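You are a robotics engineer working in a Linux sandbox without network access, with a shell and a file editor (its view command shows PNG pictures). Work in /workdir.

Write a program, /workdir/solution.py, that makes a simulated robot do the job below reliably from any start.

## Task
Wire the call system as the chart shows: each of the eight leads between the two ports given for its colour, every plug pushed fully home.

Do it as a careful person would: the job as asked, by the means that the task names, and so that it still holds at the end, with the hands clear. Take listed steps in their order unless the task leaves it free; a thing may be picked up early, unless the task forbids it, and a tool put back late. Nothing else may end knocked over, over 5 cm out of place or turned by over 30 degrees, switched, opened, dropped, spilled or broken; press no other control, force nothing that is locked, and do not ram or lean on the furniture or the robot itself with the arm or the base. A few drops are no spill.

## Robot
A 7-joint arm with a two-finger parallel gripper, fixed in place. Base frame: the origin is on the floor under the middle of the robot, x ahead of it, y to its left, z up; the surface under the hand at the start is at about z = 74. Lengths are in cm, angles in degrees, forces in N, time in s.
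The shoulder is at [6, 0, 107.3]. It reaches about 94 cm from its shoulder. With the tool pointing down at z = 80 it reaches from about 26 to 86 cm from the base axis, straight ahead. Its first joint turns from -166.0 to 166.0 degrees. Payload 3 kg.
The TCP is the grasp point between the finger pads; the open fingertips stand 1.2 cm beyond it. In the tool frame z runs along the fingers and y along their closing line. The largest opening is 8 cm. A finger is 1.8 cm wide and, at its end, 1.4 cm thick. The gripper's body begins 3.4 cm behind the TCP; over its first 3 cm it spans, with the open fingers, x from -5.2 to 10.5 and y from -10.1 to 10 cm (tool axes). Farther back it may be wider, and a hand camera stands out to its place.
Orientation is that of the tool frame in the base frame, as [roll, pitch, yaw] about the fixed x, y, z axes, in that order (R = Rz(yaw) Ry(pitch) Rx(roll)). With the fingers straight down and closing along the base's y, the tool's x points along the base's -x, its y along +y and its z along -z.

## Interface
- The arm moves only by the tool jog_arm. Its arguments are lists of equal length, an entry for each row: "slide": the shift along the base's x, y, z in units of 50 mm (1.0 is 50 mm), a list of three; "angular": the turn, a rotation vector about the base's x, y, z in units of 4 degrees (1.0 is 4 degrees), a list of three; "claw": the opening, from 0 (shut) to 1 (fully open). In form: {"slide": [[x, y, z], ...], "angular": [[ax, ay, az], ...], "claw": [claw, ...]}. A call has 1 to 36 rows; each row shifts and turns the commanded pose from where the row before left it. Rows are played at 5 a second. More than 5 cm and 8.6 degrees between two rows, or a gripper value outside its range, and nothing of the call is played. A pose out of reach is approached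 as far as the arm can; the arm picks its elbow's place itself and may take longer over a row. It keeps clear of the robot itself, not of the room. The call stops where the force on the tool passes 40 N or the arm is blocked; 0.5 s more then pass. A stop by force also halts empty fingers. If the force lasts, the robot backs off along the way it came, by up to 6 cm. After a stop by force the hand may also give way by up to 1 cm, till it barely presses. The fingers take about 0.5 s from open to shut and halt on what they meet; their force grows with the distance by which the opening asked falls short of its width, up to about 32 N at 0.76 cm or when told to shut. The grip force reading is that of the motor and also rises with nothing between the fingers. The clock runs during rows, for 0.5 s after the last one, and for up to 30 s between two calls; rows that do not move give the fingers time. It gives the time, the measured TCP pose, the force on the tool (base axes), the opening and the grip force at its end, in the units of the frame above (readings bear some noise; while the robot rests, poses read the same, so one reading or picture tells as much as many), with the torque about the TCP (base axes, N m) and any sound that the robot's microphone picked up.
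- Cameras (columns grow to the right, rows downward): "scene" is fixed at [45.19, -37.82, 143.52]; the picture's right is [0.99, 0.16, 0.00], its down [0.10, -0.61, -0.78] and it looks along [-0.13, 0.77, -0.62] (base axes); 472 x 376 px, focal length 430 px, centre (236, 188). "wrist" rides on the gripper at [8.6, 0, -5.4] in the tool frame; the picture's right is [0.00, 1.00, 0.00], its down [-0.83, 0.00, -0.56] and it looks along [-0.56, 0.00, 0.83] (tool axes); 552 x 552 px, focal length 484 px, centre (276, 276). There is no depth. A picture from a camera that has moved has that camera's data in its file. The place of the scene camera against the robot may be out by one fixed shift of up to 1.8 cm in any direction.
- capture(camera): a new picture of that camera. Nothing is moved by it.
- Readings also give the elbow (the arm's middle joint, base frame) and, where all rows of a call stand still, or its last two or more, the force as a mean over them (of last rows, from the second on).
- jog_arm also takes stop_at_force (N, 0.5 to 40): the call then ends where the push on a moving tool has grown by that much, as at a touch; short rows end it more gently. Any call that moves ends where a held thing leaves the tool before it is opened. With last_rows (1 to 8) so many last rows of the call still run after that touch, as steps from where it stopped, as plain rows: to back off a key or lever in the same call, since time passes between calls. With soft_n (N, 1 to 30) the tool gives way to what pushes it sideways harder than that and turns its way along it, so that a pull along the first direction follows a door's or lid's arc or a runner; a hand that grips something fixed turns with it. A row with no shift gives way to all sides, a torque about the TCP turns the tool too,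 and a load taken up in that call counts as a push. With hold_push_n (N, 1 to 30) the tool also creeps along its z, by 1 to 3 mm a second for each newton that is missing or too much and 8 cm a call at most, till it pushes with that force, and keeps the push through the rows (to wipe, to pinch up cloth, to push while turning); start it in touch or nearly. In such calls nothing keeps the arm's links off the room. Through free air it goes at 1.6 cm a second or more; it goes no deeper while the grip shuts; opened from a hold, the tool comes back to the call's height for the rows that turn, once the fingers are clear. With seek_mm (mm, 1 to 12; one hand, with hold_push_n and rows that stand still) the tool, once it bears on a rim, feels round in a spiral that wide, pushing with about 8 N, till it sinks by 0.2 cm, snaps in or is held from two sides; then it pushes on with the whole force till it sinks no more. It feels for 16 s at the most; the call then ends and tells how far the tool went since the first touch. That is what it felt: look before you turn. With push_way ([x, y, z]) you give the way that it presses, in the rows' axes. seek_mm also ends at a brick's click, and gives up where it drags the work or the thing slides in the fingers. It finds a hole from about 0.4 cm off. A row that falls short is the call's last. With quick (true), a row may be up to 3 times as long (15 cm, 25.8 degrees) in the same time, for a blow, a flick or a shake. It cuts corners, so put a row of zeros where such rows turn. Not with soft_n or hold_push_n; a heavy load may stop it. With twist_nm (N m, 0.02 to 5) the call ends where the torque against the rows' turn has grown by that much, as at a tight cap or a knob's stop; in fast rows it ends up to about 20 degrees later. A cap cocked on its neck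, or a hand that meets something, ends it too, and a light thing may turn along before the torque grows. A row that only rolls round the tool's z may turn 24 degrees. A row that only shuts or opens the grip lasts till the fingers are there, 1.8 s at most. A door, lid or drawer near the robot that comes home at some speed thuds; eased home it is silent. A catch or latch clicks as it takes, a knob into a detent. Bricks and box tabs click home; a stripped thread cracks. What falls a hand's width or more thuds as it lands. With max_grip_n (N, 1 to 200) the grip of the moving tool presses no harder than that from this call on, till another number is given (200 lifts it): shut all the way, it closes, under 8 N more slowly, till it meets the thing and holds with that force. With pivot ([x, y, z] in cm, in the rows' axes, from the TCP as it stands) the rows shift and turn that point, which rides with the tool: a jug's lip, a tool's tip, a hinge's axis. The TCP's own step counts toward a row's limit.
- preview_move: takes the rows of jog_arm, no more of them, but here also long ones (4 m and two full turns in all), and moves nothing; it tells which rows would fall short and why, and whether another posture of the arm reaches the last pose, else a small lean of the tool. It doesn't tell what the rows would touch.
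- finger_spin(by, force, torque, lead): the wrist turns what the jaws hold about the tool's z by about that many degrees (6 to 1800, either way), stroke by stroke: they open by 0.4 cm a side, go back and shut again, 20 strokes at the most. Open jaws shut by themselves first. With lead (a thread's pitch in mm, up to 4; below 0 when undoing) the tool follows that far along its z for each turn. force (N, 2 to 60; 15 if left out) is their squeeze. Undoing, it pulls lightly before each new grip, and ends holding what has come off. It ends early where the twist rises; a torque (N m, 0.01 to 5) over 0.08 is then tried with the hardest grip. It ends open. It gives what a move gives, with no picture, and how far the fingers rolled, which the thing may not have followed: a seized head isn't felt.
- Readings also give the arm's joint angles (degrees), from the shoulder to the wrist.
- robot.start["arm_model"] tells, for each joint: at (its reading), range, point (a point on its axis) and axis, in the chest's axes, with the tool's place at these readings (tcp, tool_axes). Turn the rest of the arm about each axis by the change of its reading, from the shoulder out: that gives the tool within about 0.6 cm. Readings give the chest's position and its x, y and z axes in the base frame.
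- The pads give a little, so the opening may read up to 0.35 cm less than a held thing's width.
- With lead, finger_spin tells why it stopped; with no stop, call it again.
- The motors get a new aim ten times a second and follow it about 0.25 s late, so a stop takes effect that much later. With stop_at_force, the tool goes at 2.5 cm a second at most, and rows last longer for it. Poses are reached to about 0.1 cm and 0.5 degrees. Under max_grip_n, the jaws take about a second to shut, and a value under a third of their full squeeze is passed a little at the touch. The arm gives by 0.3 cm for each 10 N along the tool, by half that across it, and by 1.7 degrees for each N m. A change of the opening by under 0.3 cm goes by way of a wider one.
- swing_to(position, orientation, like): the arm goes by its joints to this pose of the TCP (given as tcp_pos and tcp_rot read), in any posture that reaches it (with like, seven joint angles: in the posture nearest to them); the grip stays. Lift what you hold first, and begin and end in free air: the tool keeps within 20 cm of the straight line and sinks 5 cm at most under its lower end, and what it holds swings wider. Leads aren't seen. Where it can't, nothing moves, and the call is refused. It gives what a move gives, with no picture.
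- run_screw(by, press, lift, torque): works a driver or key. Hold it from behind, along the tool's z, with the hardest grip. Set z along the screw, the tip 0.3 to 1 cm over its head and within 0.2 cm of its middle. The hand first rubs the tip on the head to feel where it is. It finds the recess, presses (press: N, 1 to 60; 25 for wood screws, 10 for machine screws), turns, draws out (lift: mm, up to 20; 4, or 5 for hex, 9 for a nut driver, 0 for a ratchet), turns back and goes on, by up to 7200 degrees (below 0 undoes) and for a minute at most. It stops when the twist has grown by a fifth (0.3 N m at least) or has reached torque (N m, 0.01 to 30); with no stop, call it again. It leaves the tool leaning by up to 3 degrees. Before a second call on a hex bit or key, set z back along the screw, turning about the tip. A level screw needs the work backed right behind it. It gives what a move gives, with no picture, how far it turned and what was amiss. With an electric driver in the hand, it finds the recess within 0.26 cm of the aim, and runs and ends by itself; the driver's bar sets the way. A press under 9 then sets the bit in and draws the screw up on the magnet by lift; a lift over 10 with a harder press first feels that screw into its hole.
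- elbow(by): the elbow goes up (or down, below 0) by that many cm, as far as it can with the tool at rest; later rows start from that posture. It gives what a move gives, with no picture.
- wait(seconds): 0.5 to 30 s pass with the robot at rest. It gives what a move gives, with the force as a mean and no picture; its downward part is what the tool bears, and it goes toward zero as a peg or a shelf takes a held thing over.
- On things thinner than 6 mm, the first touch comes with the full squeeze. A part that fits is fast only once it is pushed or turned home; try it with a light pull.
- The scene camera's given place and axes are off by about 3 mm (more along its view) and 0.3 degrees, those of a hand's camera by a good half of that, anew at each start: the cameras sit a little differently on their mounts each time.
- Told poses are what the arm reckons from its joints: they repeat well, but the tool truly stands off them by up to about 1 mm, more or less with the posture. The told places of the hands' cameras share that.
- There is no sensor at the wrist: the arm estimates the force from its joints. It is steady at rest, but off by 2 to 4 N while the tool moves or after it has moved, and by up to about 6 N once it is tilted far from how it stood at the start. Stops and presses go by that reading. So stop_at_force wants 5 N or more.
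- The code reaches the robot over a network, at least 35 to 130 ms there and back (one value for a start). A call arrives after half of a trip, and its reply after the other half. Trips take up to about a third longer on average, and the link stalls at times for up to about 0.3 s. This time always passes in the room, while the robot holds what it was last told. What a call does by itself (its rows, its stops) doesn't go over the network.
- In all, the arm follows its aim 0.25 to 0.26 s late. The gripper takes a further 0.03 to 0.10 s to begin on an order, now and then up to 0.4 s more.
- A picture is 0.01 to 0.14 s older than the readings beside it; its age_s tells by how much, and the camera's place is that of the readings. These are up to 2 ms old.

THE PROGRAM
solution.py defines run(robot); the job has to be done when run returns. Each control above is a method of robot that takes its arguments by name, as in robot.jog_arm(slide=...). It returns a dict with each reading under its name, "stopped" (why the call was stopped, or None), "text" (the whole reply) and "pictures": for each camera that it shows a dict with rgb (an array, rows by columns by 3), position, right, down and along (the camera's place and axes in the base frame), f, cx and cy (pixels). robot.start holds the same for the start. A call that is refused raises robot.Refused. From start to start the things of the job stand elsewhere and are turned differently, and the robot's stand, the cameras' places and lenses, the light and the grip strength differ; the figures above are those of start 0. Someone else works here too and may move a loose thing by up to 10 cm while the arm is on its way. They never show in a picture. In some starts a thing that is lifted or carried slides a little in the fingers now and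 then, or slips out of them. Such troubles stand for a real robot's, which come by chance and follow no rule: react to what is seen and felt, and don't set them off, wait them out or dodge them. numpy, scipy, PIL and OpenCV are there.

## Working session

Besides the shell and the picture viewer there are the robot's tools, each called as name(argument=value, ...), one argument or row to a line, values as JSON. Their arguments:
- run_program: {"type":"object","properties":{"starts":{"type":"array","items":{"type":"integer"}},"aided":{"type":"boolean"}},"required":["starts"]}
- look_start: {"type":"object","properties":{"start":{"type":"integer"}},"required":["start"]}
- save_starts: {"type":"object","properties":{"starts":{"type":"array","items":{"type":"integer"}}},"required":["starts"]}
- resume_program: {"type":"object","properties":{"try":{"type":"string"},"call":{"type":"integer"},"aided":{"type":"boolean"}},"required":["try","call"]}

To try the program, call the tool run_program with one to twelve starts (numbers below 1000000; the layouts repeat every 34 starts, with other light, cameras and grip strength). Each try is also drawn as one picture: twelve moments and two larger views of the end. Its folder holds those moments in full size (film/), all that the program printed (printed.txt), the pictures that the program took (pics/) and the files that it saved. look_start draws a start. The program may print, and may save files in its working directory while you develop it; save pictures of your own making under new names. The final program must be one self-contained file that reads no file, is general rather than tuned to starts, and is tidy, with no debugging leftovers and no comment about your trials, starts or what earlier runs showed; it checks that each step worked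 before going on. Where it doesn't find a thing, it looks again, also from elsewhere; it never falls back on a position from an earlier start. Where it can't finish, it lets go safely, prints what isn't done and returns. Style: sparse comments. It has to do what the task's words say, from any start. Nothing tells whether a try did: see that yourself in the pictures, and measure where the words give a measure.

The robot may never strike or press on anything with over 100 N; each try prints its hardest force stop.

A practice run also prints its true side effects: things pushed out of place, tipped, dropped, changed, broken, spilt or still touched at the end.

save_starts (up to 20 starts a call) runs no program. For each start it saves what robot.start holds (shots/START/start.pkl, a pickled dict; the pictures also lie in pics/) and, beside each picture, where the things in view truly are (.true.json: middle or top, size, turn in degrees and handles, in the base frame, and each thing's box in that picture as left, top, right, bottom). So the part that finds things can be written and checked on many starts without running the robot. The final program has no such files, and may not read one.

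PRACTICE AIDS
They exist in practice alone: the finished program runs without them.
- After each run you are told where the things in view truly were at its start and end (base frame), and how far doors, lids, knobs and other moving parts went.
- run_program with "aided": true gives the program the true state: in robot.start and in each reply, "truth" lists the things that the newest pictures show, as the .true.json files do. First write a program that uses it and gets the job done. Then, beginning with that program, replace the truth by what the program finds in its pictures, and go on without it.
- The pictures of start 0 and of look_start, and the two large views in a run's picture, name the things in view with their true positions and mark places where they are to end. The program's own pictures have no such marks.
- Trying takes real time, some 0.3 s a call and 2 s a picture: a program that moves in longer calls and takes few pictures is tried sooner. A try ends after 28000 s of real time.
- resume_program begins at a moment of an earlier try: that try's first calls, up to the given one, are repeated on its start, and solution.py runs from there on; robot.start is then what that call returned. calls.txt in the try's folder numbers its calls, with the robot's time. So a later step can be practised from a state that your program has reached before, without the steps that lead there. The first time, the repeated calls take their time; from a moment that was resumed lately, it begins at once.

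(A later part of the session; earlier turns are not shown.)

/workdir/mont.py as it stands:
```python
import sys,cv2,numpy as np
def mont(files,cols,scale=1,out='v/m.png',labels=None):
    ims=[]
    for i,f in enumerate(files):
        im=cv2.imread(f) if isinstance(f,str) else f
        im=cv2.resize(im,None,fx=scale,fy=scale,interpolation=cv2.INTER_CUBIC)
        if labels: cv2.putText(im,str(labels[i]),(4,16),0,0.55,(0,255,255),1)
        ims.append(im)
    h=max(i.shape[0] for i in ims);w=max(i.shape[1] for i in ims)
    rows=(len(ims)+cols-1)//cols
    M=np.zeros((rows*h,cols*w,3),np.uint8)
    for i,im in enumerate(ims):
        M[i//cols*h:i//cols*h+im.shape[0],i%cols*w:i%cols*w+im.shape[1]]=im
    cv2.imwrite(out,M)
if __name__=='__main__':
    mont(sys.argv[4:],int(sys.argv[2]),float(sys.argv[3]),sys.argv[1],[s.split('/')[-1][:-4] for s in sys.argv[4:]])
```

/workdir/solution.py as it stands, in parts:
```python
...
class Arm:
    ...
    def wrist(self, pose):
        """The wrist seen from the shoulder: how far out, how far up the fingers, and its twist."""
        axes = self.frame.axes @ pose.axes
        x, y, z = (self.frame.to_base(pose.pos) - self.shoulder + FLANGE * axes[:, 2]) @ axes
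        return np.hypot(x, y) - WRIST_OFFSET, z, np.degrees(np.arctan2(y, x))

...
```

View /workdir/v/a.png

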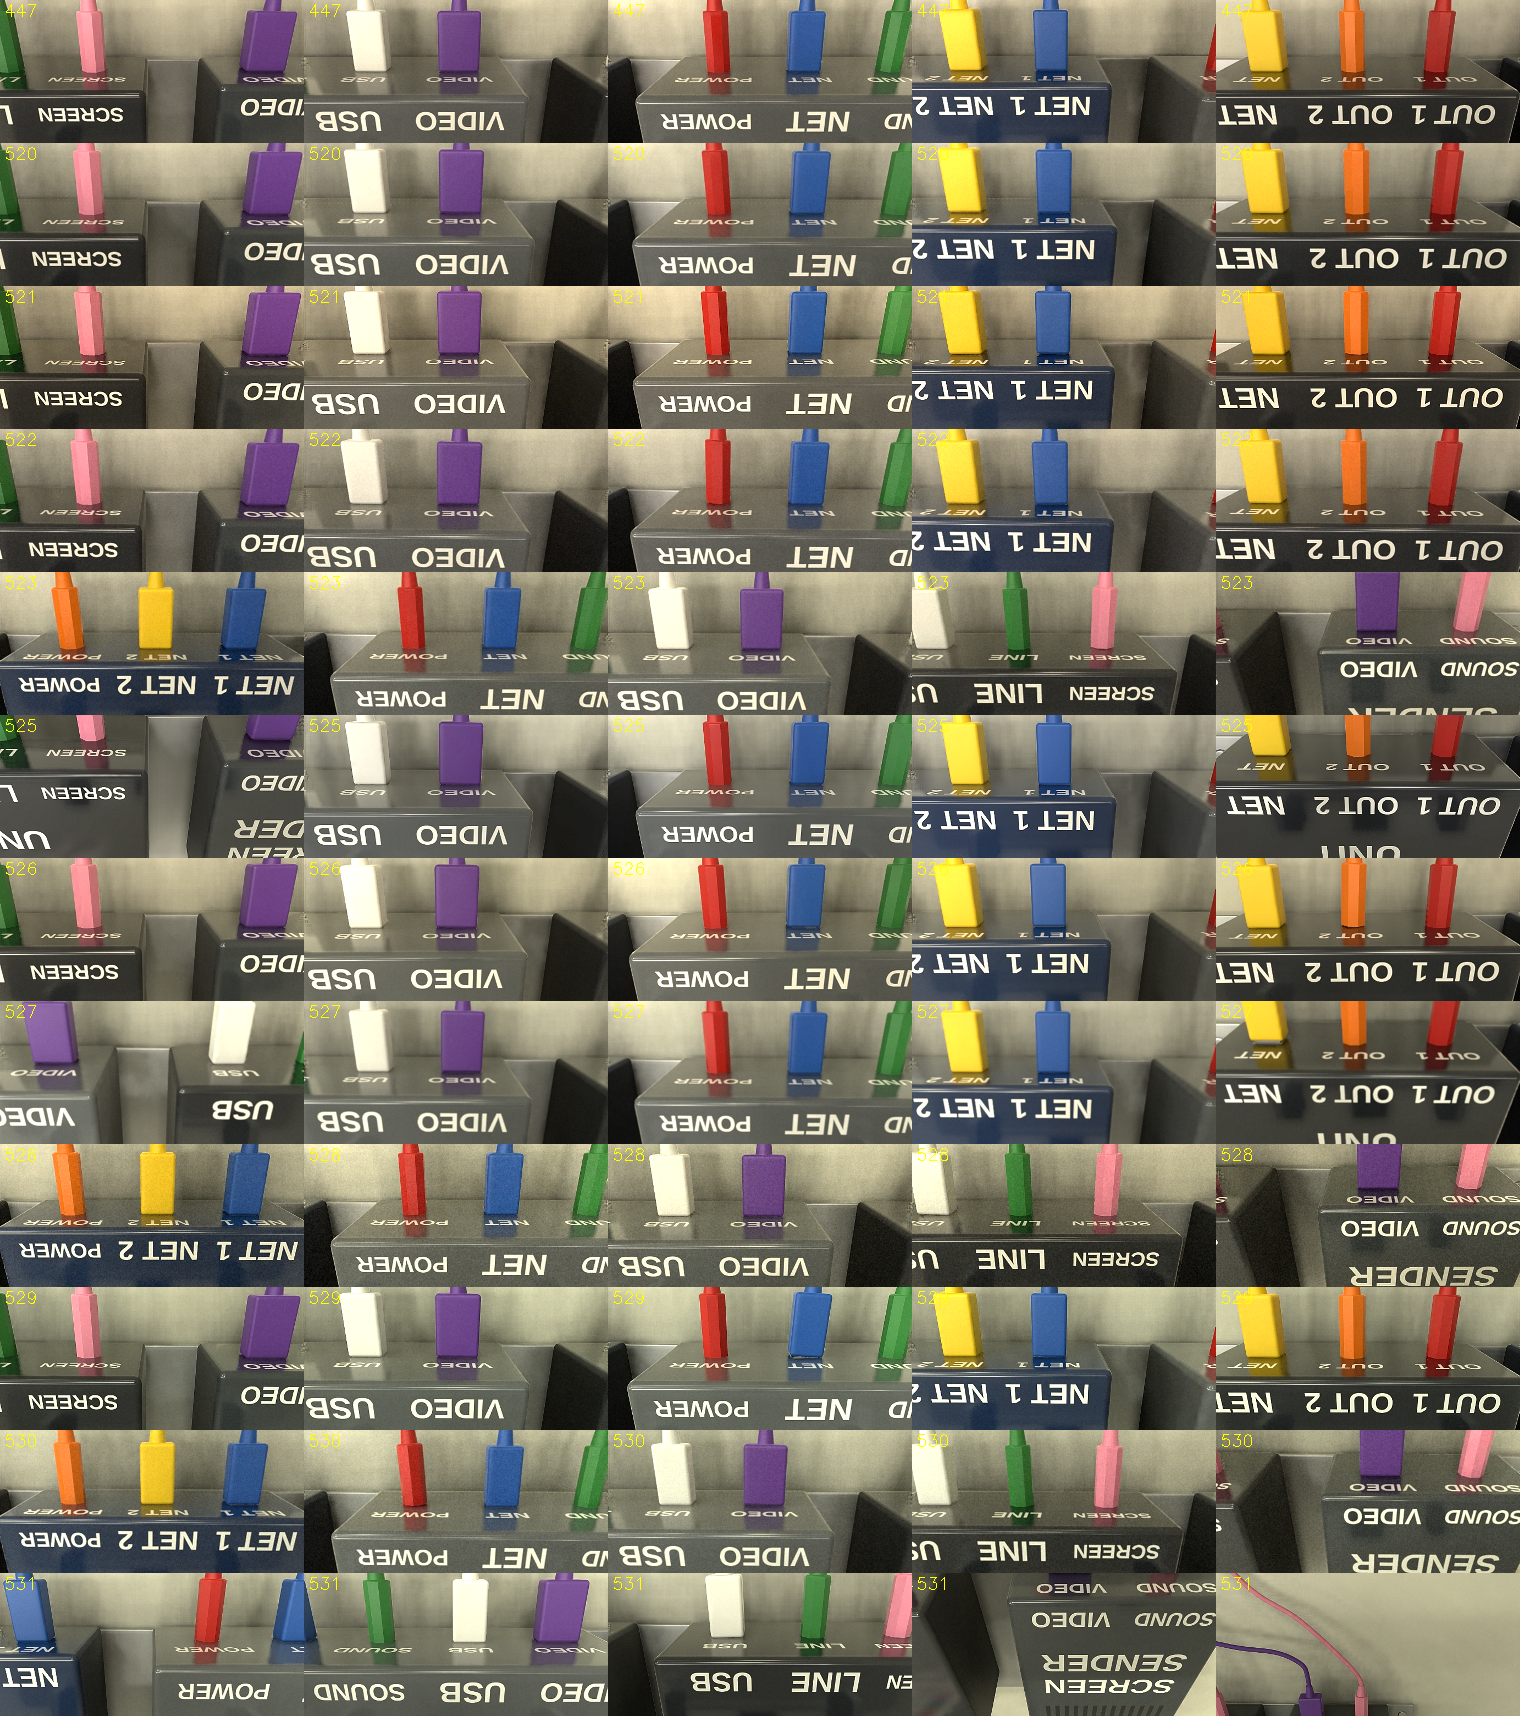

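```bash
cd /workdir; cat > z.py <<'E'
import glob,cv2,numpy as np
from mont import mont
ims=[];lab=[]
for s,ks in (('527',[4,3,2,1]),('529',[9,8,7,6])):
    fs=sorted(glob.glob('runs/061_start%s/pics/*wrist.png'%s),key=lambda f:int(f.split('/')[-1].split('_')[0]))
    for k in ks:
        im=cv2.imread(fs[-k]); im=(im*(170/np.percentile(im,80))).clip(0,255).astype(np.uint8)
        ims.append(im[0:300]); lab.append(s+' '+fs[-k].split('/')[-1])
mont(ims,2,1.5,'v/a.png',lab)
E
python3 z.py; grep -n "def " solution.py | tail -50
```

```text
842:    def __init__(self, robot):
854:    def stand(self, pos, yaw=0.0, tilt=0.0, pivot=None):
858:        def leaning(lean):
866:    def viewpoint(self, place, camera, yaw, tilt):
870:    def straighten(self, swing=False):
878:    def photo_from(self, pose, rest=1, gap=8):
884:    def sight(self, picture):
889:    def nearest_first(self, ys):
892:    def overview(self, y, x=-17.0):
895:    def survey(self):
915:    def look_round(self):
920:    def measure_rack(self, frame, attempt):
938:    def open_ports(self, colour):
941:    def plugs_in(self, sights, colour):
950:    def find(self, colour):
967:    def hook(self, colour):
978:    def look_at(self, place, far=1.0):
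985:    def inspect(self, guess):
1002:    def obstacles(self, sights, plug, middle):
1013:    def free_spot(self, colour, port, axes, heading, behind, height, depth):
1048:    def leans(self, port):
1054:    def let_go(self, gap):
1073:    def take(self, hold, least, most, force=200):
1088:    def topple(self, kind, gap, side):
1096:    def lay_down(self, colour, port, skew, tilt, behind, height, gap, depth=9, topple_to=0):
1113:    def plan_tow(self, plug, sights):
1126:    def tow(self, plug, hold, port):
1139:    def lift_out(self, colour, port, yaw, lean):
1147:    def take_seated(self, port, off=np.zeros(3)):
1156:    def press_home(self, port, off):
1166:    def pull_out(self, colour, port):
1185:    def push_home(self, home, kind):
1199:    def way_out(self, plug, hold, balls):
1209:    def way_clear(self, plug, hook, lean):
1216:    def flatten(self, plug, hold):
1226:    def turn_flat(self, colour, port, lean, height):
1235:    def carry(self, way, home, kind, all_the_way):
1251:    def plug_in(self, plug, hold, port, balls, hook):
1280:    def pair_up(self, colour, plugs):
1287:        def risk(pair):
1296:    def blocker(self, plug, balls):
1304:    def options(self, colour):
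1330:    def advance(self, colour):
1354:    def seatings(self):
1359:        def look(x, y):
1376:    def check_seats(self):
1388:    def work_on(self, colour):
1393:    def wire(self):
1402:    def retire(self):
1415:def run(robot):
```

View /workdir/v/a.png

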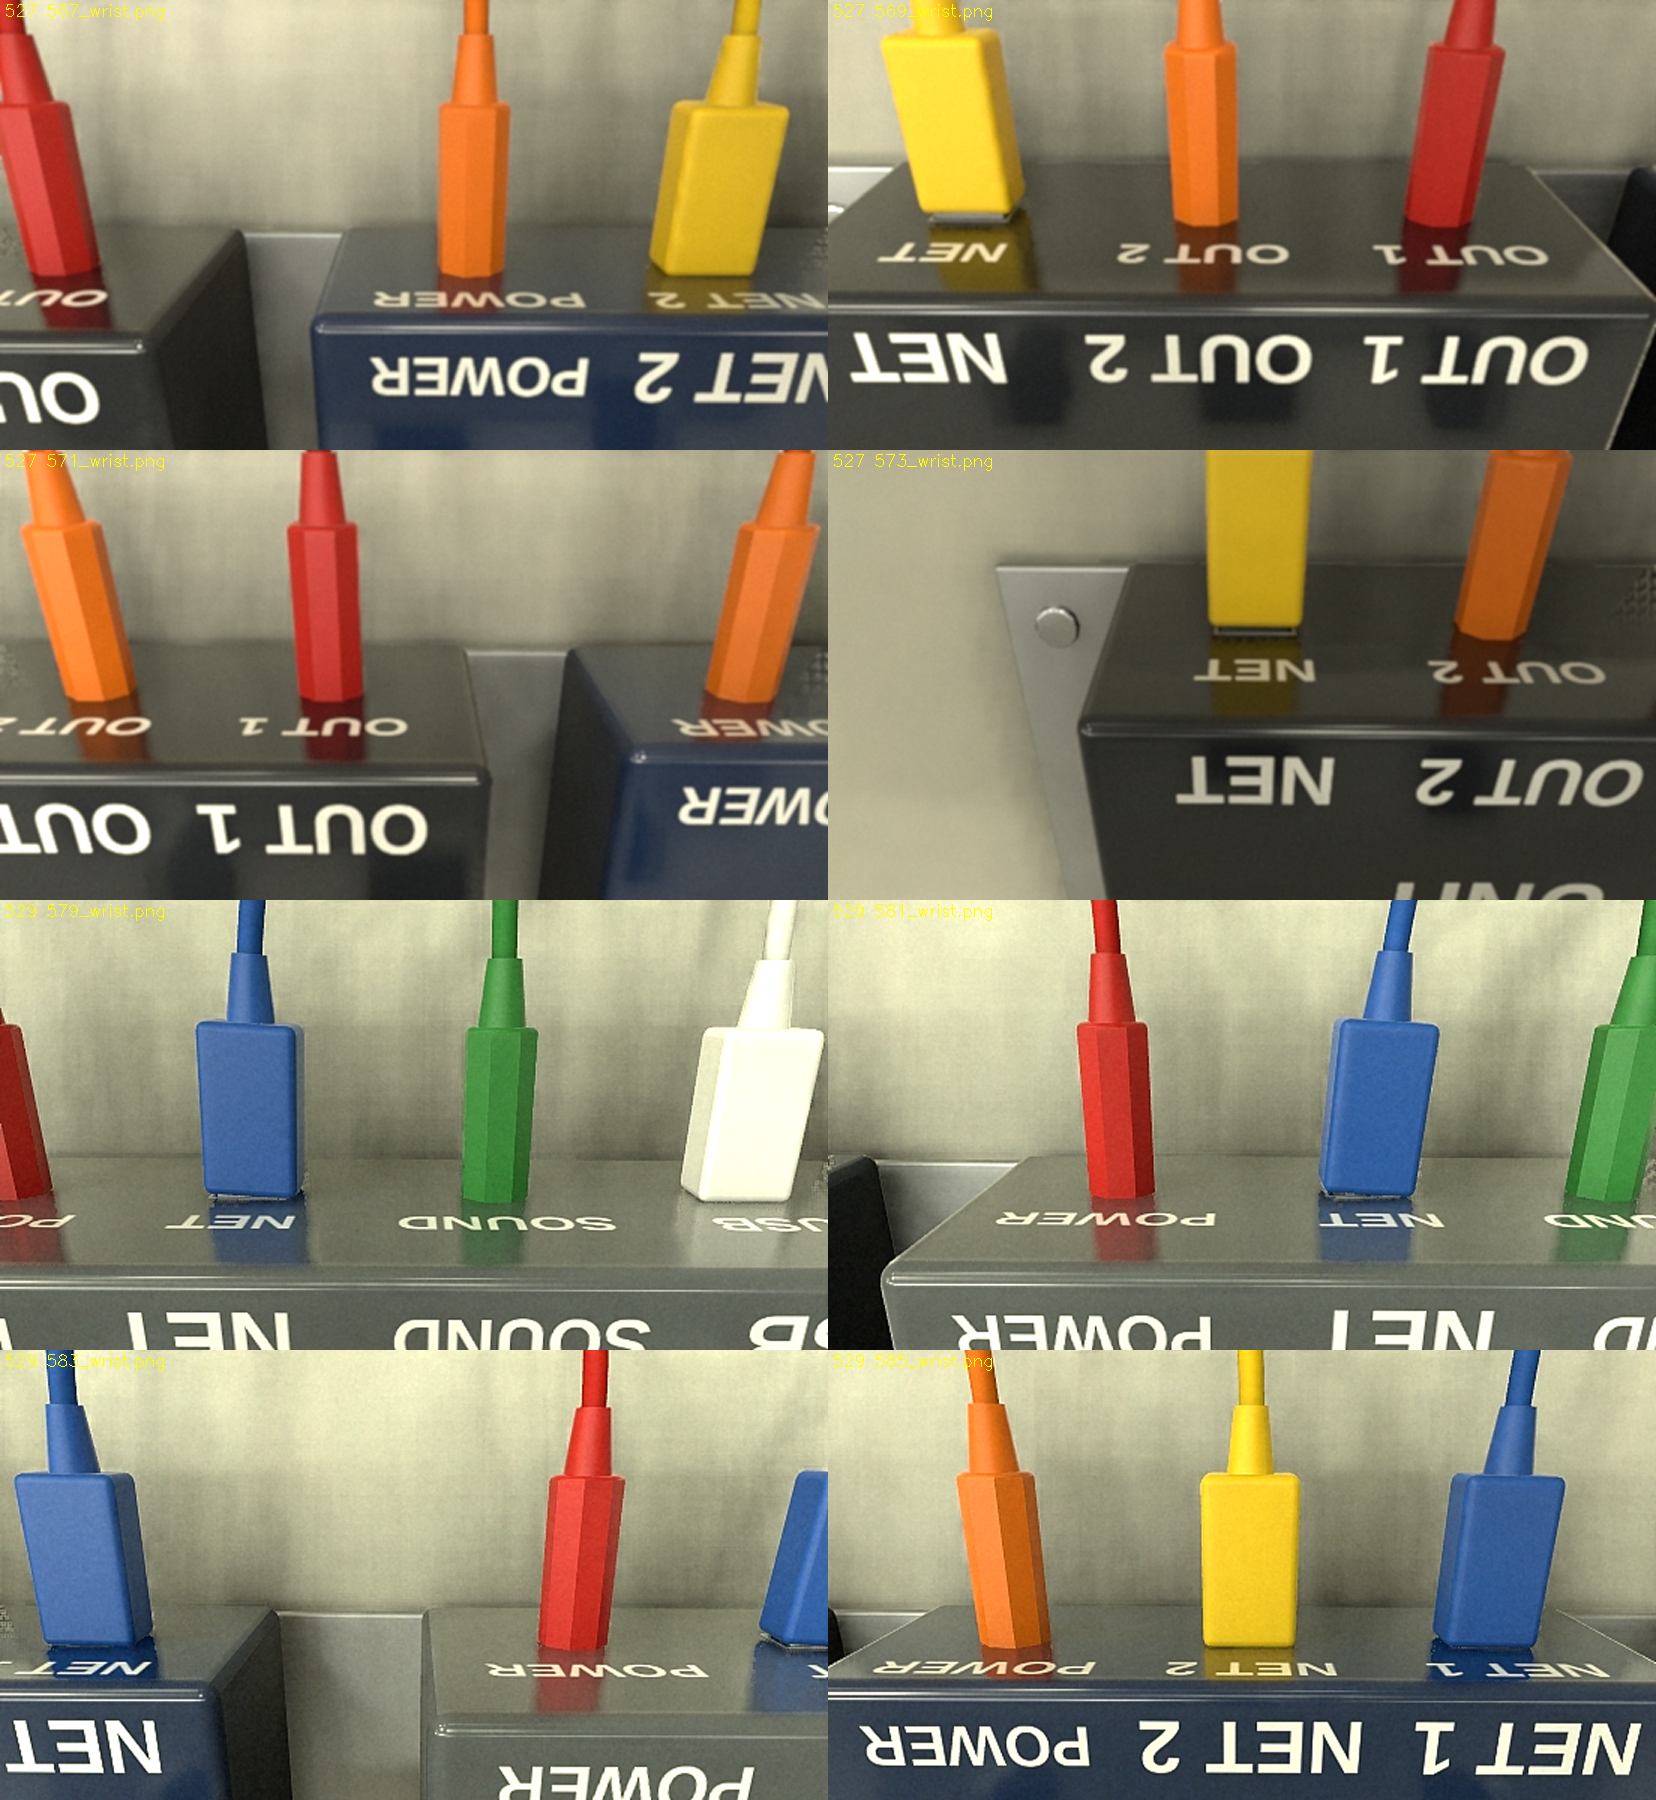

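```bash
cd /workdir; sed -n 1135,1426p solution.py
```

```text
            self.lift_out(colour, port, np.clip(skew, -60, 60), tilt)
        self.tows[colour] += 1
        return self.lay_down(colour, port, skew, tilt, behind, lowest(hold.pose.axes) + 0.22, 2.8)

    def lift_out(self, colour, port, yaw, lean):
        """Lifts a whole lead out from among the others by the held end, and lowers it on top of them in a loop."""
        side = np.sign(midway(colour) - PORTS[port][1])
        way = [(-12, 0, 30), (-14, 7, CABLE + 13), (-14, 7, CABLE + 1), (-23, 4, 27), (-24, -2, 14)]
        self.arm.feel(*(self.stand([x, midway(colour) + side * y, z], yaw, lean) for x, y, z in way), force=9)
        self.lifted.add(colour)
        self.last_seen[colour] = []

    def take_seated(self, port, off=np.zeros(3)):
        """Grips a plug that is in its port, with its rear end so far off its place. Gives the hold, or None."""
        colour = self.seated.pop(port)
        plug, width = Plug(colour, seat(colour, port).pose + [min(off[0], 0), 0, 0, 0, 0, 0]), kind_of(colour).width
        hold = self.planner.grip(plug, self.obstacles(self.look_at(plug.pos), plug, plug.pos), self.leans(port))
        held = hold.cost < 2 and self.take(hold._replace(gap=hold.gap + 1.5 * abs(off[1])), width - 0.17, width + 0.1)
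        self.seated[port] = colour
        return hold if held else None

    def press_home(self, port, off):
        """Squares up a plug that a tug has left askew in its port, and presses it in again."""
        arm = self.arm
        self.pressed.append(port)
        if self.take_seated(port, off):
            arm.move(shifted(arm.pose(), -0.7 * off[2] * UP), rest=1)
            arm.jog([np.zeros(6)] * 8, hold_push_n=16, push_way=arm.frame.axes[:, 0].tolist())
            arm.take_stock()
            self.let_go(kind_of(self.seated[port]).width + 1.1)

    def pull_out(self, colour, port):
        """Takes a plug out of its port again and lays it well back. True if that was done."""
        arm, kind = self.arm, kind_of(colour)
        self.wide = [self.sight(self.overview(np.clip(PORTS[port][1] + y, -44, 44), -21)) for y in (-10, 10)]
        hold = self.take_seated(port)
        if hold is None:
            return False
        del self.seated[port]
        arm.feel(shifted(arm.pose(), [-kind.tip - 1.5, 0, 0]), force=35, step=0.3)
        arm.heard('pop')
        arm.feel(shifted(arm.pose(), [-4, 0, 2]), force=8)
        if len(self.open_ports(colour)) == 2:
            self.lift_out(colour, port, 0, hold.detail)
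        height = hold.pose.pos[2] - PORT_Z + kind.height / 2 + 0.3
        place = self.lay_down(colour, port, 0, hold.detail, 0.5, height, kind.width + 1.1, depth=18)
        self.last_seen[colour].append(Plug(colour, [*place, 0, 0, 0]))
        self.order.sort(key=lambda other: other == colour)
        return True

    def push_home(self, home, kind):
        """With the tip before its port, feels for the hole and pushes till the plug snaps in."""
        arm = self.arm
        arm.heard('snap')
        arm.jog([np.zeros(6)] * 4, hold_push_n=16, seek_mm=4, push_way=arm.frame.axes[:, 0].tolist())
        arm.take_stock()
        snapped = arm.heard('snap')
        for _ in range(2):
            if not snapped and home.pos[0] - arm.pose().pos[0] < kind.tip - 0.1:
                arm.move(shifted(arm.aim_in_frame(), [0.5, 0, 0]), step=0.25, rest=1)
                snapped = arm.heard('snap')
        arm.take_stock()
        return snapped

    def way_out(self, plug, hold, balls):
        """Poses that draw a held plug from under what lies on its nose, and off the rack."""
        length, width, height, tip, _ = plug.kind
        nose, aside = length / 2 + tip, (hold.entry.pos - hold.hover.pos) @ plug.axes[:, 1]
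        x, y, z = ((balls[:, :3] - plug.pos) @ plug.axes).T
        over = x[(x > 0) & (x < nose) & (abs(y - aside) < width / 2 + 0.2) & (z > height / 2 - 0.2)]
        back = max(nose + 0.5 - over.min() if len(over) > 10 else 0, plug.at(nose)[0] + 1, 0)
        drawn = shifted(self.arm.pose(), -back * turn(plug.yaw)[:, 0])
        return [drawn, shifted(drawn, aside * plug.axes[:, 1] + 1.2 * UP)]

    def way_clear(self, plug, hook, lean):
        """Poses that lift a lead till it hangs free of the one hooked into it, and lay it back on top."""
        x, y = np.clip(plug.at(plug.kind.length)[0], -18, -10), plug.pos[1]
        over, top = (max(hook[0] + 4, -21), hook[1]), CABLE + 13
        way = [(*over, 22), (*over, top), (x, y, top), (x, y, top - 10), (x - 9, y, 27), (x - 11, y, 14)]
        return [self.stand(point, 0, lean) for point in way]

    def flatten(self, plug, hold):
        """Turns flat a plug that is caught by two corners, by pressing it on the table in a light grip."""
        arm = self.arm
        arm.grip(hold.gap)
        arm.feel(shifted(hold.pose, 0.4 * UP))
        arm.grip(0, force=3)
        arm.feel(shifted(hold.pose, -0.3 * UP), force=9, step=0.15, rest=1)
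        arm.grip(0)
        return Plug(plug.colour, [*plug.pos[:2], max(plug.pos[2] - 0.3, plug.kind.height / 2), plug.yaw, plug.pitch, 0])

    def turn_flat(self, colour, port, lean, height):
        """Tips over a plug held on edge. If a kink rolled it back before, that is bent round by a light tug first."""
        arm, before = self.arm, self.edged.count(colour)
        self.edged.append(colour)
        for y in [PORTS[name][1] for name in CHART[colour] if name in self.seated and before]:
            arm.feel(self.stand([-12, y, 25], 0, lean), self.stand([-12, y, CABLE + 8], 0, lean), force=5)
            arm.feel(self.stand([-22, y, min(arm.pose().pos[2], 14)], 0, lean), force=7)
        return self.lay_down(colour, port, 0, lean, 0.5, height, kind_of(colour).width + 1.1, topple_to=(-1) ** before)

    def carry(self, way, home, kind, all_the_way):
        """Lifts a plug over the other leads to its port's lane, or on to the port; after a snag, by a lower way."""
        arm, (x, y, _) = self.arm, way[-1].pos
        lifted = Pose(np.array([x - 1.5, y, min(7 + 0.25 * abs(home.pos[1] - y), 13.5)]), way[-1].axes)
        lifted = shifted(lifted, [arm.cramp(lifted), 0, 0])
        across = Pose(np.array([np.clip(lifted.pos[0], -13, -8), home.pos[1], max(lifted.pos[2], 8)]), home.axes)
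        ready = shifted(home, [-kind.tip - 1.5, 0, 1])
        approach = [shifted(home, [-4.5, 0, 3.5]), ready] if all_the_way else []
        if arm.feel(*way, lifted, across, *approach, rest=2, force=10):
            return True
        if not all_the_way or arm.reply['finger_gap'] < kind.width - 0.25:
            return False
        (x, y, _), axes = arm.pose()
        low = shifted(home, [-6, 0, 1.3])
        return arm.feel(Pose(np.array([min(x, low.pos[0]), y, low.pos[2]]), axes), low, ready, rest=2, force=10)

    def plug_in(self, plug, hold, port, balls, hook):
        """Takes a plug to its port. If it doesn't go in, gives the place where it was left."""
        arm, kind, lean = self.arm, plug.kind, hold.detail
        if not self.take(hold, kind.height - 0.17, kind.width + (0.3 if kind.outline[1] else 0.1)):
            return plug.pos
        if arm.reply['finger_gap'] > kind.width + 0.06:
            plug = self.flatten(plug, hold)
        # The fingers turn the plug into line and centre it. One that isn't flat is only laid down before its port.
        (pos, axes), thickness = arm.pose(), arm.reply['finger_gap']
        held, flat = (plug.pos - pos) @ axes * [1, 0, 1], -0.17 < thickness - kind.width < 0.1
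        home = Pose(seat(plug.colour, port).pos - turn(0, lean) @ held, turn(0, lean))
        way = self.way_out(plug, hold, balls) + ([] if hook is None else self.way_clear(plug, hook, lean))
        carried = thickness > 0.8 and self.carry(way, home, kind, flat)
        if arm.reply['finger_gap'] < (kind.width if flat else kind.height) - 0.25:
            self.let_go(hold.gap)
            return arm.pose().pos
        if carried and flat:
            arm.move(shifted(home, [-kind.tip - 0.8, 0, 0]), shifted(home, [-kind.tip - 0.5, 0, 0]), step=1, rest=1)
            if self.push_home(home, kind):
                self.seated[port] = plug.colour
                self.let_go(kind.width + 1.1)
                return None
            clear = shifted(arm.pose(), [-kind.tip - 1.5, 0, 0])
            arm.move(clear, shifted(clear, [-2, 0, 3.5]), step=0.8)
        if not flat and thickness < kind.height + 0.1:
            return self.turn_flat(plug.colour, port, lean, home.pos[2] - PORT_Z + kind.width / 2 + 0.1)
        height = home.pos[2] - PORT_Z + kind.height / 2 + (0.3 if flat else 1.6)
        return self.lay_down(plug.colour, port, 0, lean, 0.5, height, kind.width + 1.1)

    def pair_up(self, colour, plugs):
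        """The plugs with their ports, in the order in which to take them."""
        ports = self.open_ports(colour)
        if len(plugs) < len(ports):
            nearest = [(p, min(ports, key=lambda port: abs(PORTS[port][1] - p.pos[1]))) for p in plugs]
            return nearest + [(seat(colour, port), port) for port in ports]

        def risk(pair):
            """The other plug should stay well off the rack, and not get the cable hung or carried over it."""
            (plug, port), other = pair, next((p for p in plugs if p is not pair[0]), pair[0])
            y = PORTS[port][1]
            beyond = (y - other.pos[1]) * np.sign(other.pos[1] - plug.pos[1])
            return other.pos[0] + 0.06 * abs(y - plug.pos[1]) + 2 * ramp(beyond, -4, -2) + 3 * ramp(beyond, 0, 4)

        return sorted(zip(plugs, ports), key=risk)

    def blocker(self, plug, balls):
        """The port to free for a hemmed-in plug: its twin's at first, later that of the lead which holds it down."""
        near = balls[np.linalg.norm(balls[:, :2] - plug.pos[:2], axis=1) < 2.2, 4]
        blame = {colour: np.sum(near == i) for i, colour in enumerate(COLOURS)}
        blame[plug.colour] = 30 if plug.colour in self.lifted and plug.pos[0] < -6 else np.inf
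        return max((port for port, colour in self.seated.items() if blame[colour] >= 30), default=None,
                   key=lambda port: (blame[self.seated[port]], -abs(PORTS[port][1] - plug.pos[1])))

    def options(self, colour):
        """What may be done with the loose plugs of a lead."""
        found, moves, pairs = [], [], self.pair_up(colour, self.find(colour))
        hook = self.hook(colour)
        for guess, port in pairs:
            plug, sights = self.inspect(guess)
            if plug is None or any(np.linalg.norm(plug.pos - other.pos) < 0.9 for other, *_ in found):
                continue
            balls = self.obstacles(sights, plug, plug.pos)
            hold = self.planner.grip(plug, balls, self.leans(port))
            # A plug near the rack is hard to get away once its twin is in; one on edge is easier to turn then.
            on_edge = plug.kind.outline[1] > 0 and 50 < plug.roll % 180 < 130
            delay = sum(ramp(other.pos[0], -6, -4) for other, *_ in found)
            delay += 0.9 * on_edge * (len(self.open_ports(colour)) - 1)
            found.append((plug, port, sights, delay))
            action = partial(self.plug_in, plug, hold, port, balls, hook)
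            moves.append(Move(hold.cost + delay, action, False, guess, self.blocker(plug, balls)))
            if hold.cost + delay < 0.8:
                break
        for (plug, port, sights, delay), direct in zip(found, list(moves)):
            if min(move.cost for move in moves) > 1.0:
                hold = self.plan_tow(plug, sights)
                cost = hold.cost + delay + 0.3 + 0.25 * self.tows[colour]
                moves.append(direct._replace(cost=cost, action=partial(self.tow, plug, hold, port), is_tow=True))
        return moves

    def advance(self, colour):
        """Tries to seat one more plug of this lead, or else to get one into the open. False if nothing was tried."""
        limit = 1.2 + 0.4 * self.setbacks[colour]
        self.tries[colour] += 1
        self.setbacks[colour] += 1
        twin = next((port for port in CHART[colour] if port in self.seated), None)
        move = min(self.options(colour), key=lambda move: move.cost, default=Move(np.inf, None, True, None, twin))
        towed_enough = move.is_tow and self.tows[colour] >= (2 if move.blocker == twin else 3)
        if move.blocker and (towed_enough or move.cost > limit and self.setbacks[colour] > 2):
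            if self.pull_out(self.seated[move.blocker], move.blocker):
                self.setbacks[colour] = 1
            self.tows[colour] = 0
        elif move.cost > limit:
            return False
        else:
            place = move.action()
            others = [p for p in self.last_seen[colour] if p is not move.guess]
            self.last_seen[colour] = others + ([] if place is None else [Plug(colour, [*place, 0, 0, 0])])
            if place is None:
                self.tows[colour] = self.setbacks[colour] = 0
        if self.arm.heard('pop'):
            self.check_seats()
        return True

    def seatings(self):
        """For each plug that isn't seen to be home: how far its rear end is off its place, or None if it is out."""
        bare = [box_corners((-3, -0.25), (y - 1.6, y + 1.6), (PORT_Z + 0.5,)) for _, y in PORTS.values()]

        @cache
        def look(x, y):
            pose = self.viewpoint([-1.4, y, PORT_Z], [x, y, PORT_Z + 13], 0, -10)
            return Sight(self.photo_from(pose), self.arm.frame, self.mount, self.table, bare)

        self.straighten()
        faults = {}
        for y, port in self.nearest_first([(PORTS[port][1], port) for port in self.seated]):
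            home, mark = seat(self.seated[port], port), y // 5 * 5
            for stands in ([(-3.4, mark), (-3.4, mark + 5)], [(-4.5, y - 3), (-4.5, y + 3)]):
                plug = fit_plug([look(*stand) for stand in stands], home, np.array([1, 0.3, 0.3, 10, 10, 3]))
                off = plug.at(-plug.kind.length / 2) - home.at(-plug.kind.length / 2)
                if plug.quality > 0.55 and np.linalg.norm(np.minimum(off, [0, 9, 9]) / [0.25, 0.22, 0.34]) < 1:
                    break
            else:
                faults[port] = off if plug.quality > 0.45 and off[0] > -0.8 and np.hypot(*off[1:]) < 1.2 else None
        return faults

    def check_seats(self):
        """Strikes off the plugs that are out, and presses in those that are askew. True if neither was needed."""
        faults = self.seatings()
        self.askew = [port for port, off in faults.items() if off is not None]
        to_press = [port for port in self.askew if self.pressed.count(port) < 2]
        for port in set(faults) - set(self.askew):
            colour = self.seated.pop(port)
            self.last_seen[colour].append(seat(colour, port))
        for port in to_press:
            self.press_home(port, faults[port])
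        return len(faults) == len(self.askew) and not to_press

    def work_on(self, colour):
        for _ in range(8):
            if not (self.open_ports(colour) and self.advance(colour)):
                return

    def wire(self):
        self.order = best_order(self.last_seen)
        for _ in range(8):
            while waiting := [c for c in self.order if self.open_ports(c) and self.tries[c] < MOST_TRIES]:
                for colour in waiting:
                    self.work_on(colour)
            if self.check_seats():
                break

    def retire(self):
        """Sets down what the hand may still have, and takes it clear."""
        arm = self.arm
        if arm.frame is BASE:
            return
        if arm.gap == 0:
            x, y, _ = arm.pose().pos
            arm.feel(Pose(np.array([min(x, -7), y, 2.2]), arm.pose().axes), force=6)
        if arm.pose().pos[2] < TRAVEL - 1 or arm.gap == 0:
            self.let_go(3)
        arm.move(self.stand([-17, np.clip(arm.pose().pos[1], -35, 35), 25]))


def run(robot):
    job = Job(robot)
    try:
        job.survey()
        job.wire()
    except Exception as trouble:
        print('Stopped:', trouble)
    job.retire()
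    missing = [f'{colour} plug in {port}' for colour in CHART for port in job.open_ports(colour)]
    print('Not done: ' + ', '.join(missing) if missing else 'All eight leads are plugged in.')
    if job.askew:
        print('Pressed home, but still a little askew:', ', '.join(job.askew))
```

```bash
cd /workdir; sed -n 1,110p solution.py; grep -n "^def \|^class " solution.py; cat build.py; ls src* | head -60
```

```text
"""Wires the call system: finds the rack, then picks up each plug and pushes it into its port.

Rack frame (cm): origin on the table under the middle of the port face, x into the rack, y to the left, z up.
"""
from collections import namedtuple
from functools import cache, partial
from itertools import combinations, islice, permutations, product

import cv2
import numpy as np
from scipy.ndimage import map_coordinates, maximum_filter1d, median_filter
from scipy.optimize import least_squares
from scipy.spatial.transform import Rotation

TABLE, TABLE_FRONT, TABLE_END = 74.0, -34.0, 55.0
# y from, y to, depth, height
UNITS = [(33.0, 42.5, 8, 6.2), (15.9, 29.6, 10, 7.0), (-9.8, 12.7, 11, 7.4), (-26.6, -13.0, 9, 6.0),
         (-42.5, -28.9, 10, 7.0)]
PORT_Z = 3.47
PORTS = {
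    'sender SOUND': ('jack', 40.0), 'sender VIDEO': ('hdmi', 35.5),
    'sound SCREEN': ('jack', 27.0), 'sound LINE': ('jack', 22.8), 'sound USB': ('usb', 18.6),
    'computer VIDEO': ('hdmi', 10.1), 'computer USB': ('usb', 5.8), 'computer SOUND': ('jack', 1.5),
    'computer NET': ('net', -2.8), 'computer POWER': ('dc', -7.1),
    'hub NET 1': ('net', -15.6), 'hub NET 2': ('net', -19.8), 'hub POWER': ('dc', -24.0),
    'power OUT 1': ('dc', -31.5), 'power OUT 2': ('dc', -35.7), 'power NET': ('net', -39.9),
}
CHART = {
    'white': ('sound USB', 'computer USB'), 'pink': ('sender SOUND', 'sound SCREEN'),
    'purple': ('sender VIDEO', 'computer VIDEO'), 'green': ('sound LINE', 'computer SOUND'),
    'red': ('computer POWER', 'power OUT 1'), 'blue': ('computer NET', 'hub NET 1'),
    'orange': ('hub POWER', 'power OUT 2'), 'yellow': ('hub NET 2', 'power NET'),
}
# Size of the plug's body, length of its metal tip, and the outline of the port (height 0: round).
Kind = namedtuple('Kind', 'length width height tip outline')
KINDS = {
    'jack': Kind(2.8, 1.11, 1.11, 1.4, (0.58, 0)), 'dc': Kind(2.8, 1.11, 1.11, 1.0, (0.76, 0)),
    'usb': Kind(2.8, 1.6, 1.2, 0.9, (1.42, 0.68)), 'hdmi': Kind(2.8, 1.96, 1.2, 0.9, (1.62, 0.66)),
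    'net': Kind(2.8, 1.58, 1.2, 1.3, (1.4, 1.0)),
}
BOOT, CABLE = 1.2, 38.0
# Hue and saturation, with the table taken as grey.
HUES = {'pink': (-24, 0.14), 'purple': (265, 0.22), 'green': (122, 0.24), 'red': (2, 0.48),
        'blue': (222, 0.35), 'orange': (25, 0.40), 'yellow': (50, 0.35)}
COLOURS = list(CHART)
CAMERA_AT, CAMERA_ALONG = (8.6, 0, -5.4), (-0.5621, 0, 0.8271)
UP = np.array([0.0, 0.0, 1.0])


def turn(yaw, pitch=0.0, roll=0.0):
    """Rotation in degrees; a positive pitch raises the x axis."""
    return Rotation.from_euler('xyz', [roll, -pitch, yaw], degrees=True).as_matrix()


def wrap(angle):
    return (angle + 180) % 360 - 180


def blur(image, sigma):
    return cv2.GaussianBlur(image, (0, 0), sigma)


def ramp(value, low, high):
    return np.clip((value - low) / (high - low), 0, 1)


def kind_of(colour):
    return KINDS[PORTS[CHART[colour][0]][0]]


class Frame:
    """The rack frame within the base frame."""

    def __init__(self, x, y, yaw, z=TABLE):
        self.origin, self.yaw, self.axes = np.array([x, y, z], float), yaw, turn(yaw)

    def to_base(self, point):
        return self.origin + self.axes @ point

    def from_base(self, point):
        return (np.asarray(point, float) - self.origin) @ self.axes


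BASE = Frame(0, 0, 0, 0)


class View:
    """A picture with its camera placed in a frame; mount is the camera's error (shift, turn)."""

    def __init__(self, picture, frame=BASE, mount=np.zeros(6)):
        axes = np.array([picture['right'], picture['down'], picture['along']], float).T
        self.pos = frame.from_base(np.array(picture['position']) + axes @ mount[:3])
        self.axes = frame.axes.T @ axes @ Rotation.from_rotvec(mount[3:], degrees=True).as_matrix()
        self.f, self.centre = picture['f'], np.array([picture['cx'], picture['cy']]) - 0.5
        self.rgb = picture['rgb']

    def depth(self, points):
        return (points - self.pos) @ self.axes[:, 2]

    def project(self, points):
        local = (points - self.pos) @ self.axes
        return self.centre + self.f * local[..., :2] / np.maximum(local[..., 2:], 0.05)

    def sample(self, image, points, outside=0.0, how=cv2.INTER_LINEAR):
        """The image's values at a 2-D array of points."""
        pixels = self.project(points).astype(np.float32)
        return cv2.remap(image, pixels[..., 0], pixels[..., 1], how, borderValue=(outside,) * 4)


# ---------------------------------------------------------------- finding the rack
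50:def turn(yaw, pitch=0.0, roll=0.0):
55:def wrap(angle):
59:def blur(image, sigma):
63:def ramp(value, low, high):
67:def kind_of(colour):
71:class Frame:
87:class View:
112:def find_rack(pictures):
156:def find_ports(view, reach):
190:def find_pads(pictures):
209:def calibrate(frame, sightings, pads, gap):
241:def table_colour(pictures):
247:def box_corners(*spans):
251:class Sight(View):
312:class Plug:
344:def silhouette(view, corners, pixels, softness):
352:def fit_plug(sights, guess, spread, twin=None):
400:def spot_plugs(sights, colour, xs, ys, heights):
433:def trace(sights, plug, length):
463:def doubled(sight, plug, line):
471:def find_plugs(sights, colour, xs, ys, heights):
496:def plugs_round(sights, colour, middle, reach):
501:def clutter(sights, middle, plugs):
527:def weave(sight, colours):
554:def angles(axes):
559:def shifted(pose, shift=(0, 0, 0), back=0.0):
564:class Arm:
675:def underside(gap):
686:def lowest(axes):
691:def hindrance(pose, gap, balls, swept=np.inf, margin=0.0):
711:class Planner:
808:class Unfinished(Exception):
812:def seat(colour, port):
816:def midway(colour):
820:def best_order(plugs):
841:class Job:
1415:def run(robot):
import sys,glob,re
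dev = len(sys.argv)<2 or sys.argv[1]!='final'
out = sys.argv[2] if len(sys.argv)>2 else 'solution.py'
txt=''.join(open(f).read() for f in sorted(glob.glob('/workdir/src/p*.py')))
if dev: txt+=open('/workdir/src/dev.py').read()
else: txt=''.join(l for l in txt.splitlines(True) if '#DBG' not in l).rstrip()+'\n'
open('/workdir/'+out,'w').write(txt)
src:
dev.py
p0_base.py
p1_rack.py
p2_see.py
p3_arm.py
p4_job.py

src_v1:
dev.py
p0_base.py
p1_rack.py
p2_see.py
p3_arm.py
p4_job.py

src_v10:
dev.py
p0_base.py
p1_rack.py
p2_see.py
p3_arm.py
p4_job.py

src_v11:
dev.py
p0_base.py
p1_rack.py
p2_see.py
p3_arm.py
p4_job.py

src_v12:
dev.py
p0_base.py
p1_rack.py
p2_see.py
p3_arm.py
p4_job.py

src_v13:
dev.py
p0_base.py
p1_rack.py
p2_see.py
p3_arm.py
p4_job.py

src_v2:
dev.py
p0_base.py
p1_rack.py
p2_see.py
p3_arm.py
p4_job.py

src_v3:
dev.py
p0_base.py
p1_rack.py
```

```bash
cd /workdir; sed -n 205,400p solution.py
```

```text
            pads.append((np.nonzero(parts[top + 10:top + 95] == i)[1].mean(), first + row))
    return np.array(sorted(pads)) if len(pads) == 2 else None


def calibrate(frame, sightings, pads, gap):
    """Fits the rack's frame and the hand camera's mounting error to ports and pads. Gives the misfit too."""
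    along = np.array(CAMERA_ALONG)
    on_hand = dict(sightings[0][0], position=CAMERA_AT, right=[0, 1, 0], down=np.cross(along, [0, 1, 0]), along=along)
    middles = np.array([[0.5, side * (gap / 2 + 0.45), 0.3] for side in (-1, 1)])
    edges = np.array([[0.77, side * (gap / 2 + 0.6), 1.2] for side in (-1, 1)])

    def unpack(p):
        return Frame(*(frame.origin[:2] + p[:2]), frame.yaw + p[2], TABLE + p[3]), p[4:]

    def port_errors(p):
        return np.concatenate([
            View(picture, *unpack(p)).project(np.array([[0, PORTS[name][1], PORT_Z] for name in found]))
            - list(found.values()) for picture, found in sightings])

    def errors(p):
        parts = [port_errors(p).ravel() / 0.4, p[3:] / [0.06, 0.17, 0.17, 0.25, 0.2, 0.2, 0.2]]
        if pads is not None:
            view = View(on_hand, BASE, p[4:])
            parts += [(view.project(middles)[:, 0] - pads[:, 0]) / 0.6, (view.project(edges)[:, 1] - pads[:, 1]) / 0.6]
        return np.concatenate(parts)

    p = least_squares(errors, np.zeros(10), loss='cauchy', f_scale=20).x
    p = least_squares(errors, p, loss='soft_l1').x
    return *unpack(p), np.percentile(np.linalg.norm(port_errors(p), axis=1), 75)


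# ---------------------------------------------------------------- seeing the leads

WHITE, EMPTY, HIDDEN, SOLID = COLOURS.index('white'), len(COLOURS), len(COLOURS) + 1, -1


def table_colour(pictures):
    pixels = np.concatenate([p['rgb'][:len(p['rgb']) // 2:4, ::4].reshape(-1, 3) for p in pictures]) + 2.0
    pixels = pixels[pixels.sum(1) > np.median(pixels.sum(1))]
    return np.median(pixels / pixels.mean(1, keepdims=True), 0)


def box_corners(*spans):
    return np.array(list(product(*spans)), float)


class Sight(View):
    """A view with, for each pixel, its lead (label) and how surely it shows each colour (maps).

    The glossy units count as hidden, but for what lies within the bare parts.
    """

    def __init__(self, picture, frame, mount, table, bare=()):
        super().__init__(picture, frame, mount)
        balanced = (self.rgb / table).astype(np.float32)
        r, g, b = np.moveaxis(blur(balanced, 0.9) + 6, -1, 0)
        light = (r + g + b) / 3
        across, along = (r - (g + b) / 2) / (3 * light), 0.866 * (g - b) / (3 * light)
        hue, saturation = np.degrees(np.arctan2(along, across)), np.hypot(across, along)
        nearest = np.argmin([abs(wrap(hue - h)) for h, _ in HUES.values()], 0)
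        self.maps = {colour: ramp(saturation / full, 0.22, 0.55) * (nearest == i) * ramp(-abs(wrap(hue - h)), -26, -16)
                     for i, (colour, (h, full)) in enumerate(HUES.items())}
        hidden = self.cover([box_corners((-0.15 if height > 1 else -0.8, depth), (u0 - 0.2, u1 + 0.2), (0, height))
                             for u0, u1, depth, height in UNITS + [(-45.5, 45.5, 12, 0.3)]]
                            + [box_corners((x, x + 5), (-TABLE_END - 40, -TABLE_END), (0,)) for x in range(-45, 30, 5)])
        size = len(light)
        hidden[int(0.71 * size):, :int(0.24 * size)] = hidden[int(0.71 * size):, -int(0.24 * size):] = 1
        vivid = cv2.dilate(((sum(self.maps.values()) > 0.15) | (saturation > 0.07)).astype(np.uint8), np.ones((5, 5)))

        # White differs from the table mainly by being a little bluer.
        def background(image, fill):
            small = np.where(vivid | hidden, fill, image)[6::12, 6::12]
            return cv2.resize(blur(median_filter(small, 21, mode='nearest'), 2), image.shape[::-1])

        r, g, b = np.moveaxis(np.log(blur(balanced * (1 - vivid[..., None]), 1.6) + 2), -1, 0)
        blueness = b - (r + g) / 2
        self.light = light / background(light, np.median(light[:size // 2]))
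        self.maps['white'] = (ramp(blueness - background(blueness, 0), 0.014, 0.038)
                              * ramp(self.light, 0.55, 0.7) * (1 - vivid))
        stack = np.array([self.maps[colour] for colour in COLOURS])
        self.label = np.where(stack.max(0) > 0.5, stack.argmax(0), EMPTY).astype(np.uint8)
        self.label[hidden > self.cover(bare)] = HIDDEN

    def cover(self, parts, margin=0):
        """The pixels of these convex parts, each given by its corners."""
        mask = np.zeros(self.rgb.shape[:2], np.uint8)
        for corners in parts:
            if self.depth(corners).max() > 1:
                pixels = self.project(corners).clip(-2e4, 2e4).round().astype(np.int32)
                cv2.fillConvexPoly(mask, cv2.convexHull(pixels), 1)
        return cv2.dilate(mask, np.ones((2 * margin + 1,) * 2))

    def without(self, plugs):
        """The labels with these plugs marked as something in the way."""
        label = self.label.copy()
        for plug in plugs:
            body, boot, tip = plug.outlines()
            label[(self.cover([body, boot, tip], 5) > 0) & (label == COLOURS.index(plug.colour))] = HIDDEN
            label[(self.cover([tip], 8) > 0) & (label == WHITE)] = HIDDEN
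        return label

    def evidence(self, colour):
        """How surely each pixel shows the colour, and whether it can tell: other things may be in front."""
        other = (self.label != COLOURS.index(colour)) & (self.label != EMPTY)
        return self.maps[colour].astype(np.float32), 1 - cv2.dilate(other.astype(np.float32), np.ones((5, 5)))


class Plug:
    """A plug's body: its middle, and its turn in degrees with x toward the tip."""

    def __init__(self, colour, pose, quality=0.0):
        self.colour, self.kind, self.pose, self.quality = colour, kind_of(colour), np.array(pose, float), quality
        self.pos, (self.yaw, self.pitch, self.roll) = self.pose[:3], self.pose[3:]
        self.axes = turn(self.yaw, self.pitch, self.roll)

    def at(self, along):
        return self.pos + along * self.axes[:, 0]

    def outlines(self):
        """Corners of the body, of the boot behind it, and of the tip."""
        length, width, height, tip, outline = self.kind
        angles = np.radians(np.arange(22.5, 360, 45))
        ring = np.stack([np.cos(angles), np.sin(angles)], -1) / np.cos(angles[0])
        section, metal = ring * width / 2, ring * (outline[0] - 0.15) / 2
        if outline[1]:
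            section = np.sign(ring) * [width / 2, height / 2] - 0.08 * np.sign(ring) * (abs(ring) < 0.9)
            metal = np.sign(ring) * (np.array(outline) - 0.1) / 2
        end = length / 2
        parts = (((-end, section), (end, section)), ((-end - BOOT, 0.25 * ring), (-end, 0.36 * ring)),
                 ((end, metal), (end + tip, metal)))
        return [self.pos + np.array([(x, *p) for x, cut in part for p in cut]) @ self.axes.T for part in parts]

    def shell(self, boot=1.0):
        """Small solid balls along its edges, like those of clutter; the boot is taken so many times as long."""
        points = np.concatenate([np.linspace(part[8:], part[8:] + stretch * (part[:8] - part[8:]), 10).reshape(-1, 3)
                                 for part, stretch in zip(self.outlines(), (1, boot, 1))])
        return np.c_[points, np.tile([0.05, SOLID], (len(points), 1))]


def silhouette(view, corners, pixels, softness):
    hull = cv2.convexHull(view.project(corners).astype(np.float32))[:, 0].astype(float)
    edges = np.roll(hull, -1, 0) - hull
    normals = edges[:, ::-1] * [1, -1] / (np.linalg.norm(edges, axis=1, keepdims=True) + 1e-9)
    outside = (normals @ pixels.T - (normals * hull).sum(1, keepdims=True)).max(0)
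    return 0.5 - 0.5 * np.tanh(outside / softness)


def fit_plug(sights, guess, spread, twin=None):
    """Fits the plug's silhouette to the sights; spread is how far each part of the pose may leave the guess."""
    plug, upper = guess, guess.outlines()[0][:, 2] > guess.pos[2]
    for fuzz in (0.2, 0.07):
        patches = []
        for sight in sights:
            scale = sight.f / max(sight.depth(plug.pos), 4)
            region = sight.cover([np.concatenate(plug.outlines()[:2])], int(scale * (0.25 + 2 * fuzz)))
            stride = max(1, int(scale * fuzz))
            rows, cols = (i * stride for i in np.nonzero(region[::stride, ::stride]))
            shown, known = sight.evidence(plug.colour)
            pixels, weight = np.stack([cols, rows], -1).astype(float), known[rows, cols]
            shown = blur(shown, 0.7 * scale * fuzz)[rows, cols]
            if twin:
                weight = weight * (1 - sight.cover(twin.outlines()[:2], int(0.12 * scale))[rows, cols] * (shown > 0.3))
            if len(pixels):
                patches.append((sight, pixels, shown, weight, scale * fuzz, stride / scale))
        if not patches:
            return Plug(plug.colour, plug.pose)

        def models(pose):
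            body, boot, tip = Plug(plug.colour, pose).outlines()
            for sight, pixels, shown, _, softness, _ in patches:
                whole, rear = (silhouette(sight, part, pixels, softness) for part in (body, boot))
                if plug.colour == 'white':
                    # Its shaded sides take on the table's tint, and its metal tip may pass for white.
                    top, metal = (silhouette(sight, part, pixels, softness) for part in (body[upper], tip))
                    whole = np.clip(shown, top, np.maximum(whole, metal))
                yield np.maximum(whole, rear)

        def errors(pose):
            return np.concatenate([(model - shown) * weight * size / 0.07
                                   for model, (_, _, shown, weight, _, size) in zip(models(pose), patches)]
                                  + [(pose - guess.pose) / spread])

        steps = np.array([0.01, 0.01, 0.01, 0.5, 0.5, 1.0])

        def slopes(pose):
            return ((np.array([errors(pose + d) for d in np.diag(steps)]) - errors(pose)) / steps[:, None]).T

        plug = Plug(plug.colour, least_squares(errors, plug.pose, slopes, x_scale=steps, max_nfev=15, ftol=1e-3).x)
    hit = miss = 0
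    for model, (_, _, shown, weight, _, size) in zip(models(plug.pose), patches):
        hit += np.sum(model * shown * weight) * size ** 2
        miss += np.sum((model - shown) ** 2 * weight) * size ** 2
    return Plug(plug.colour, plug.pose, hit / (hit + 3 * miss + 0.2 * len(patches)))


def spot_plugs(sights, colour, xs, ys, heights):
```

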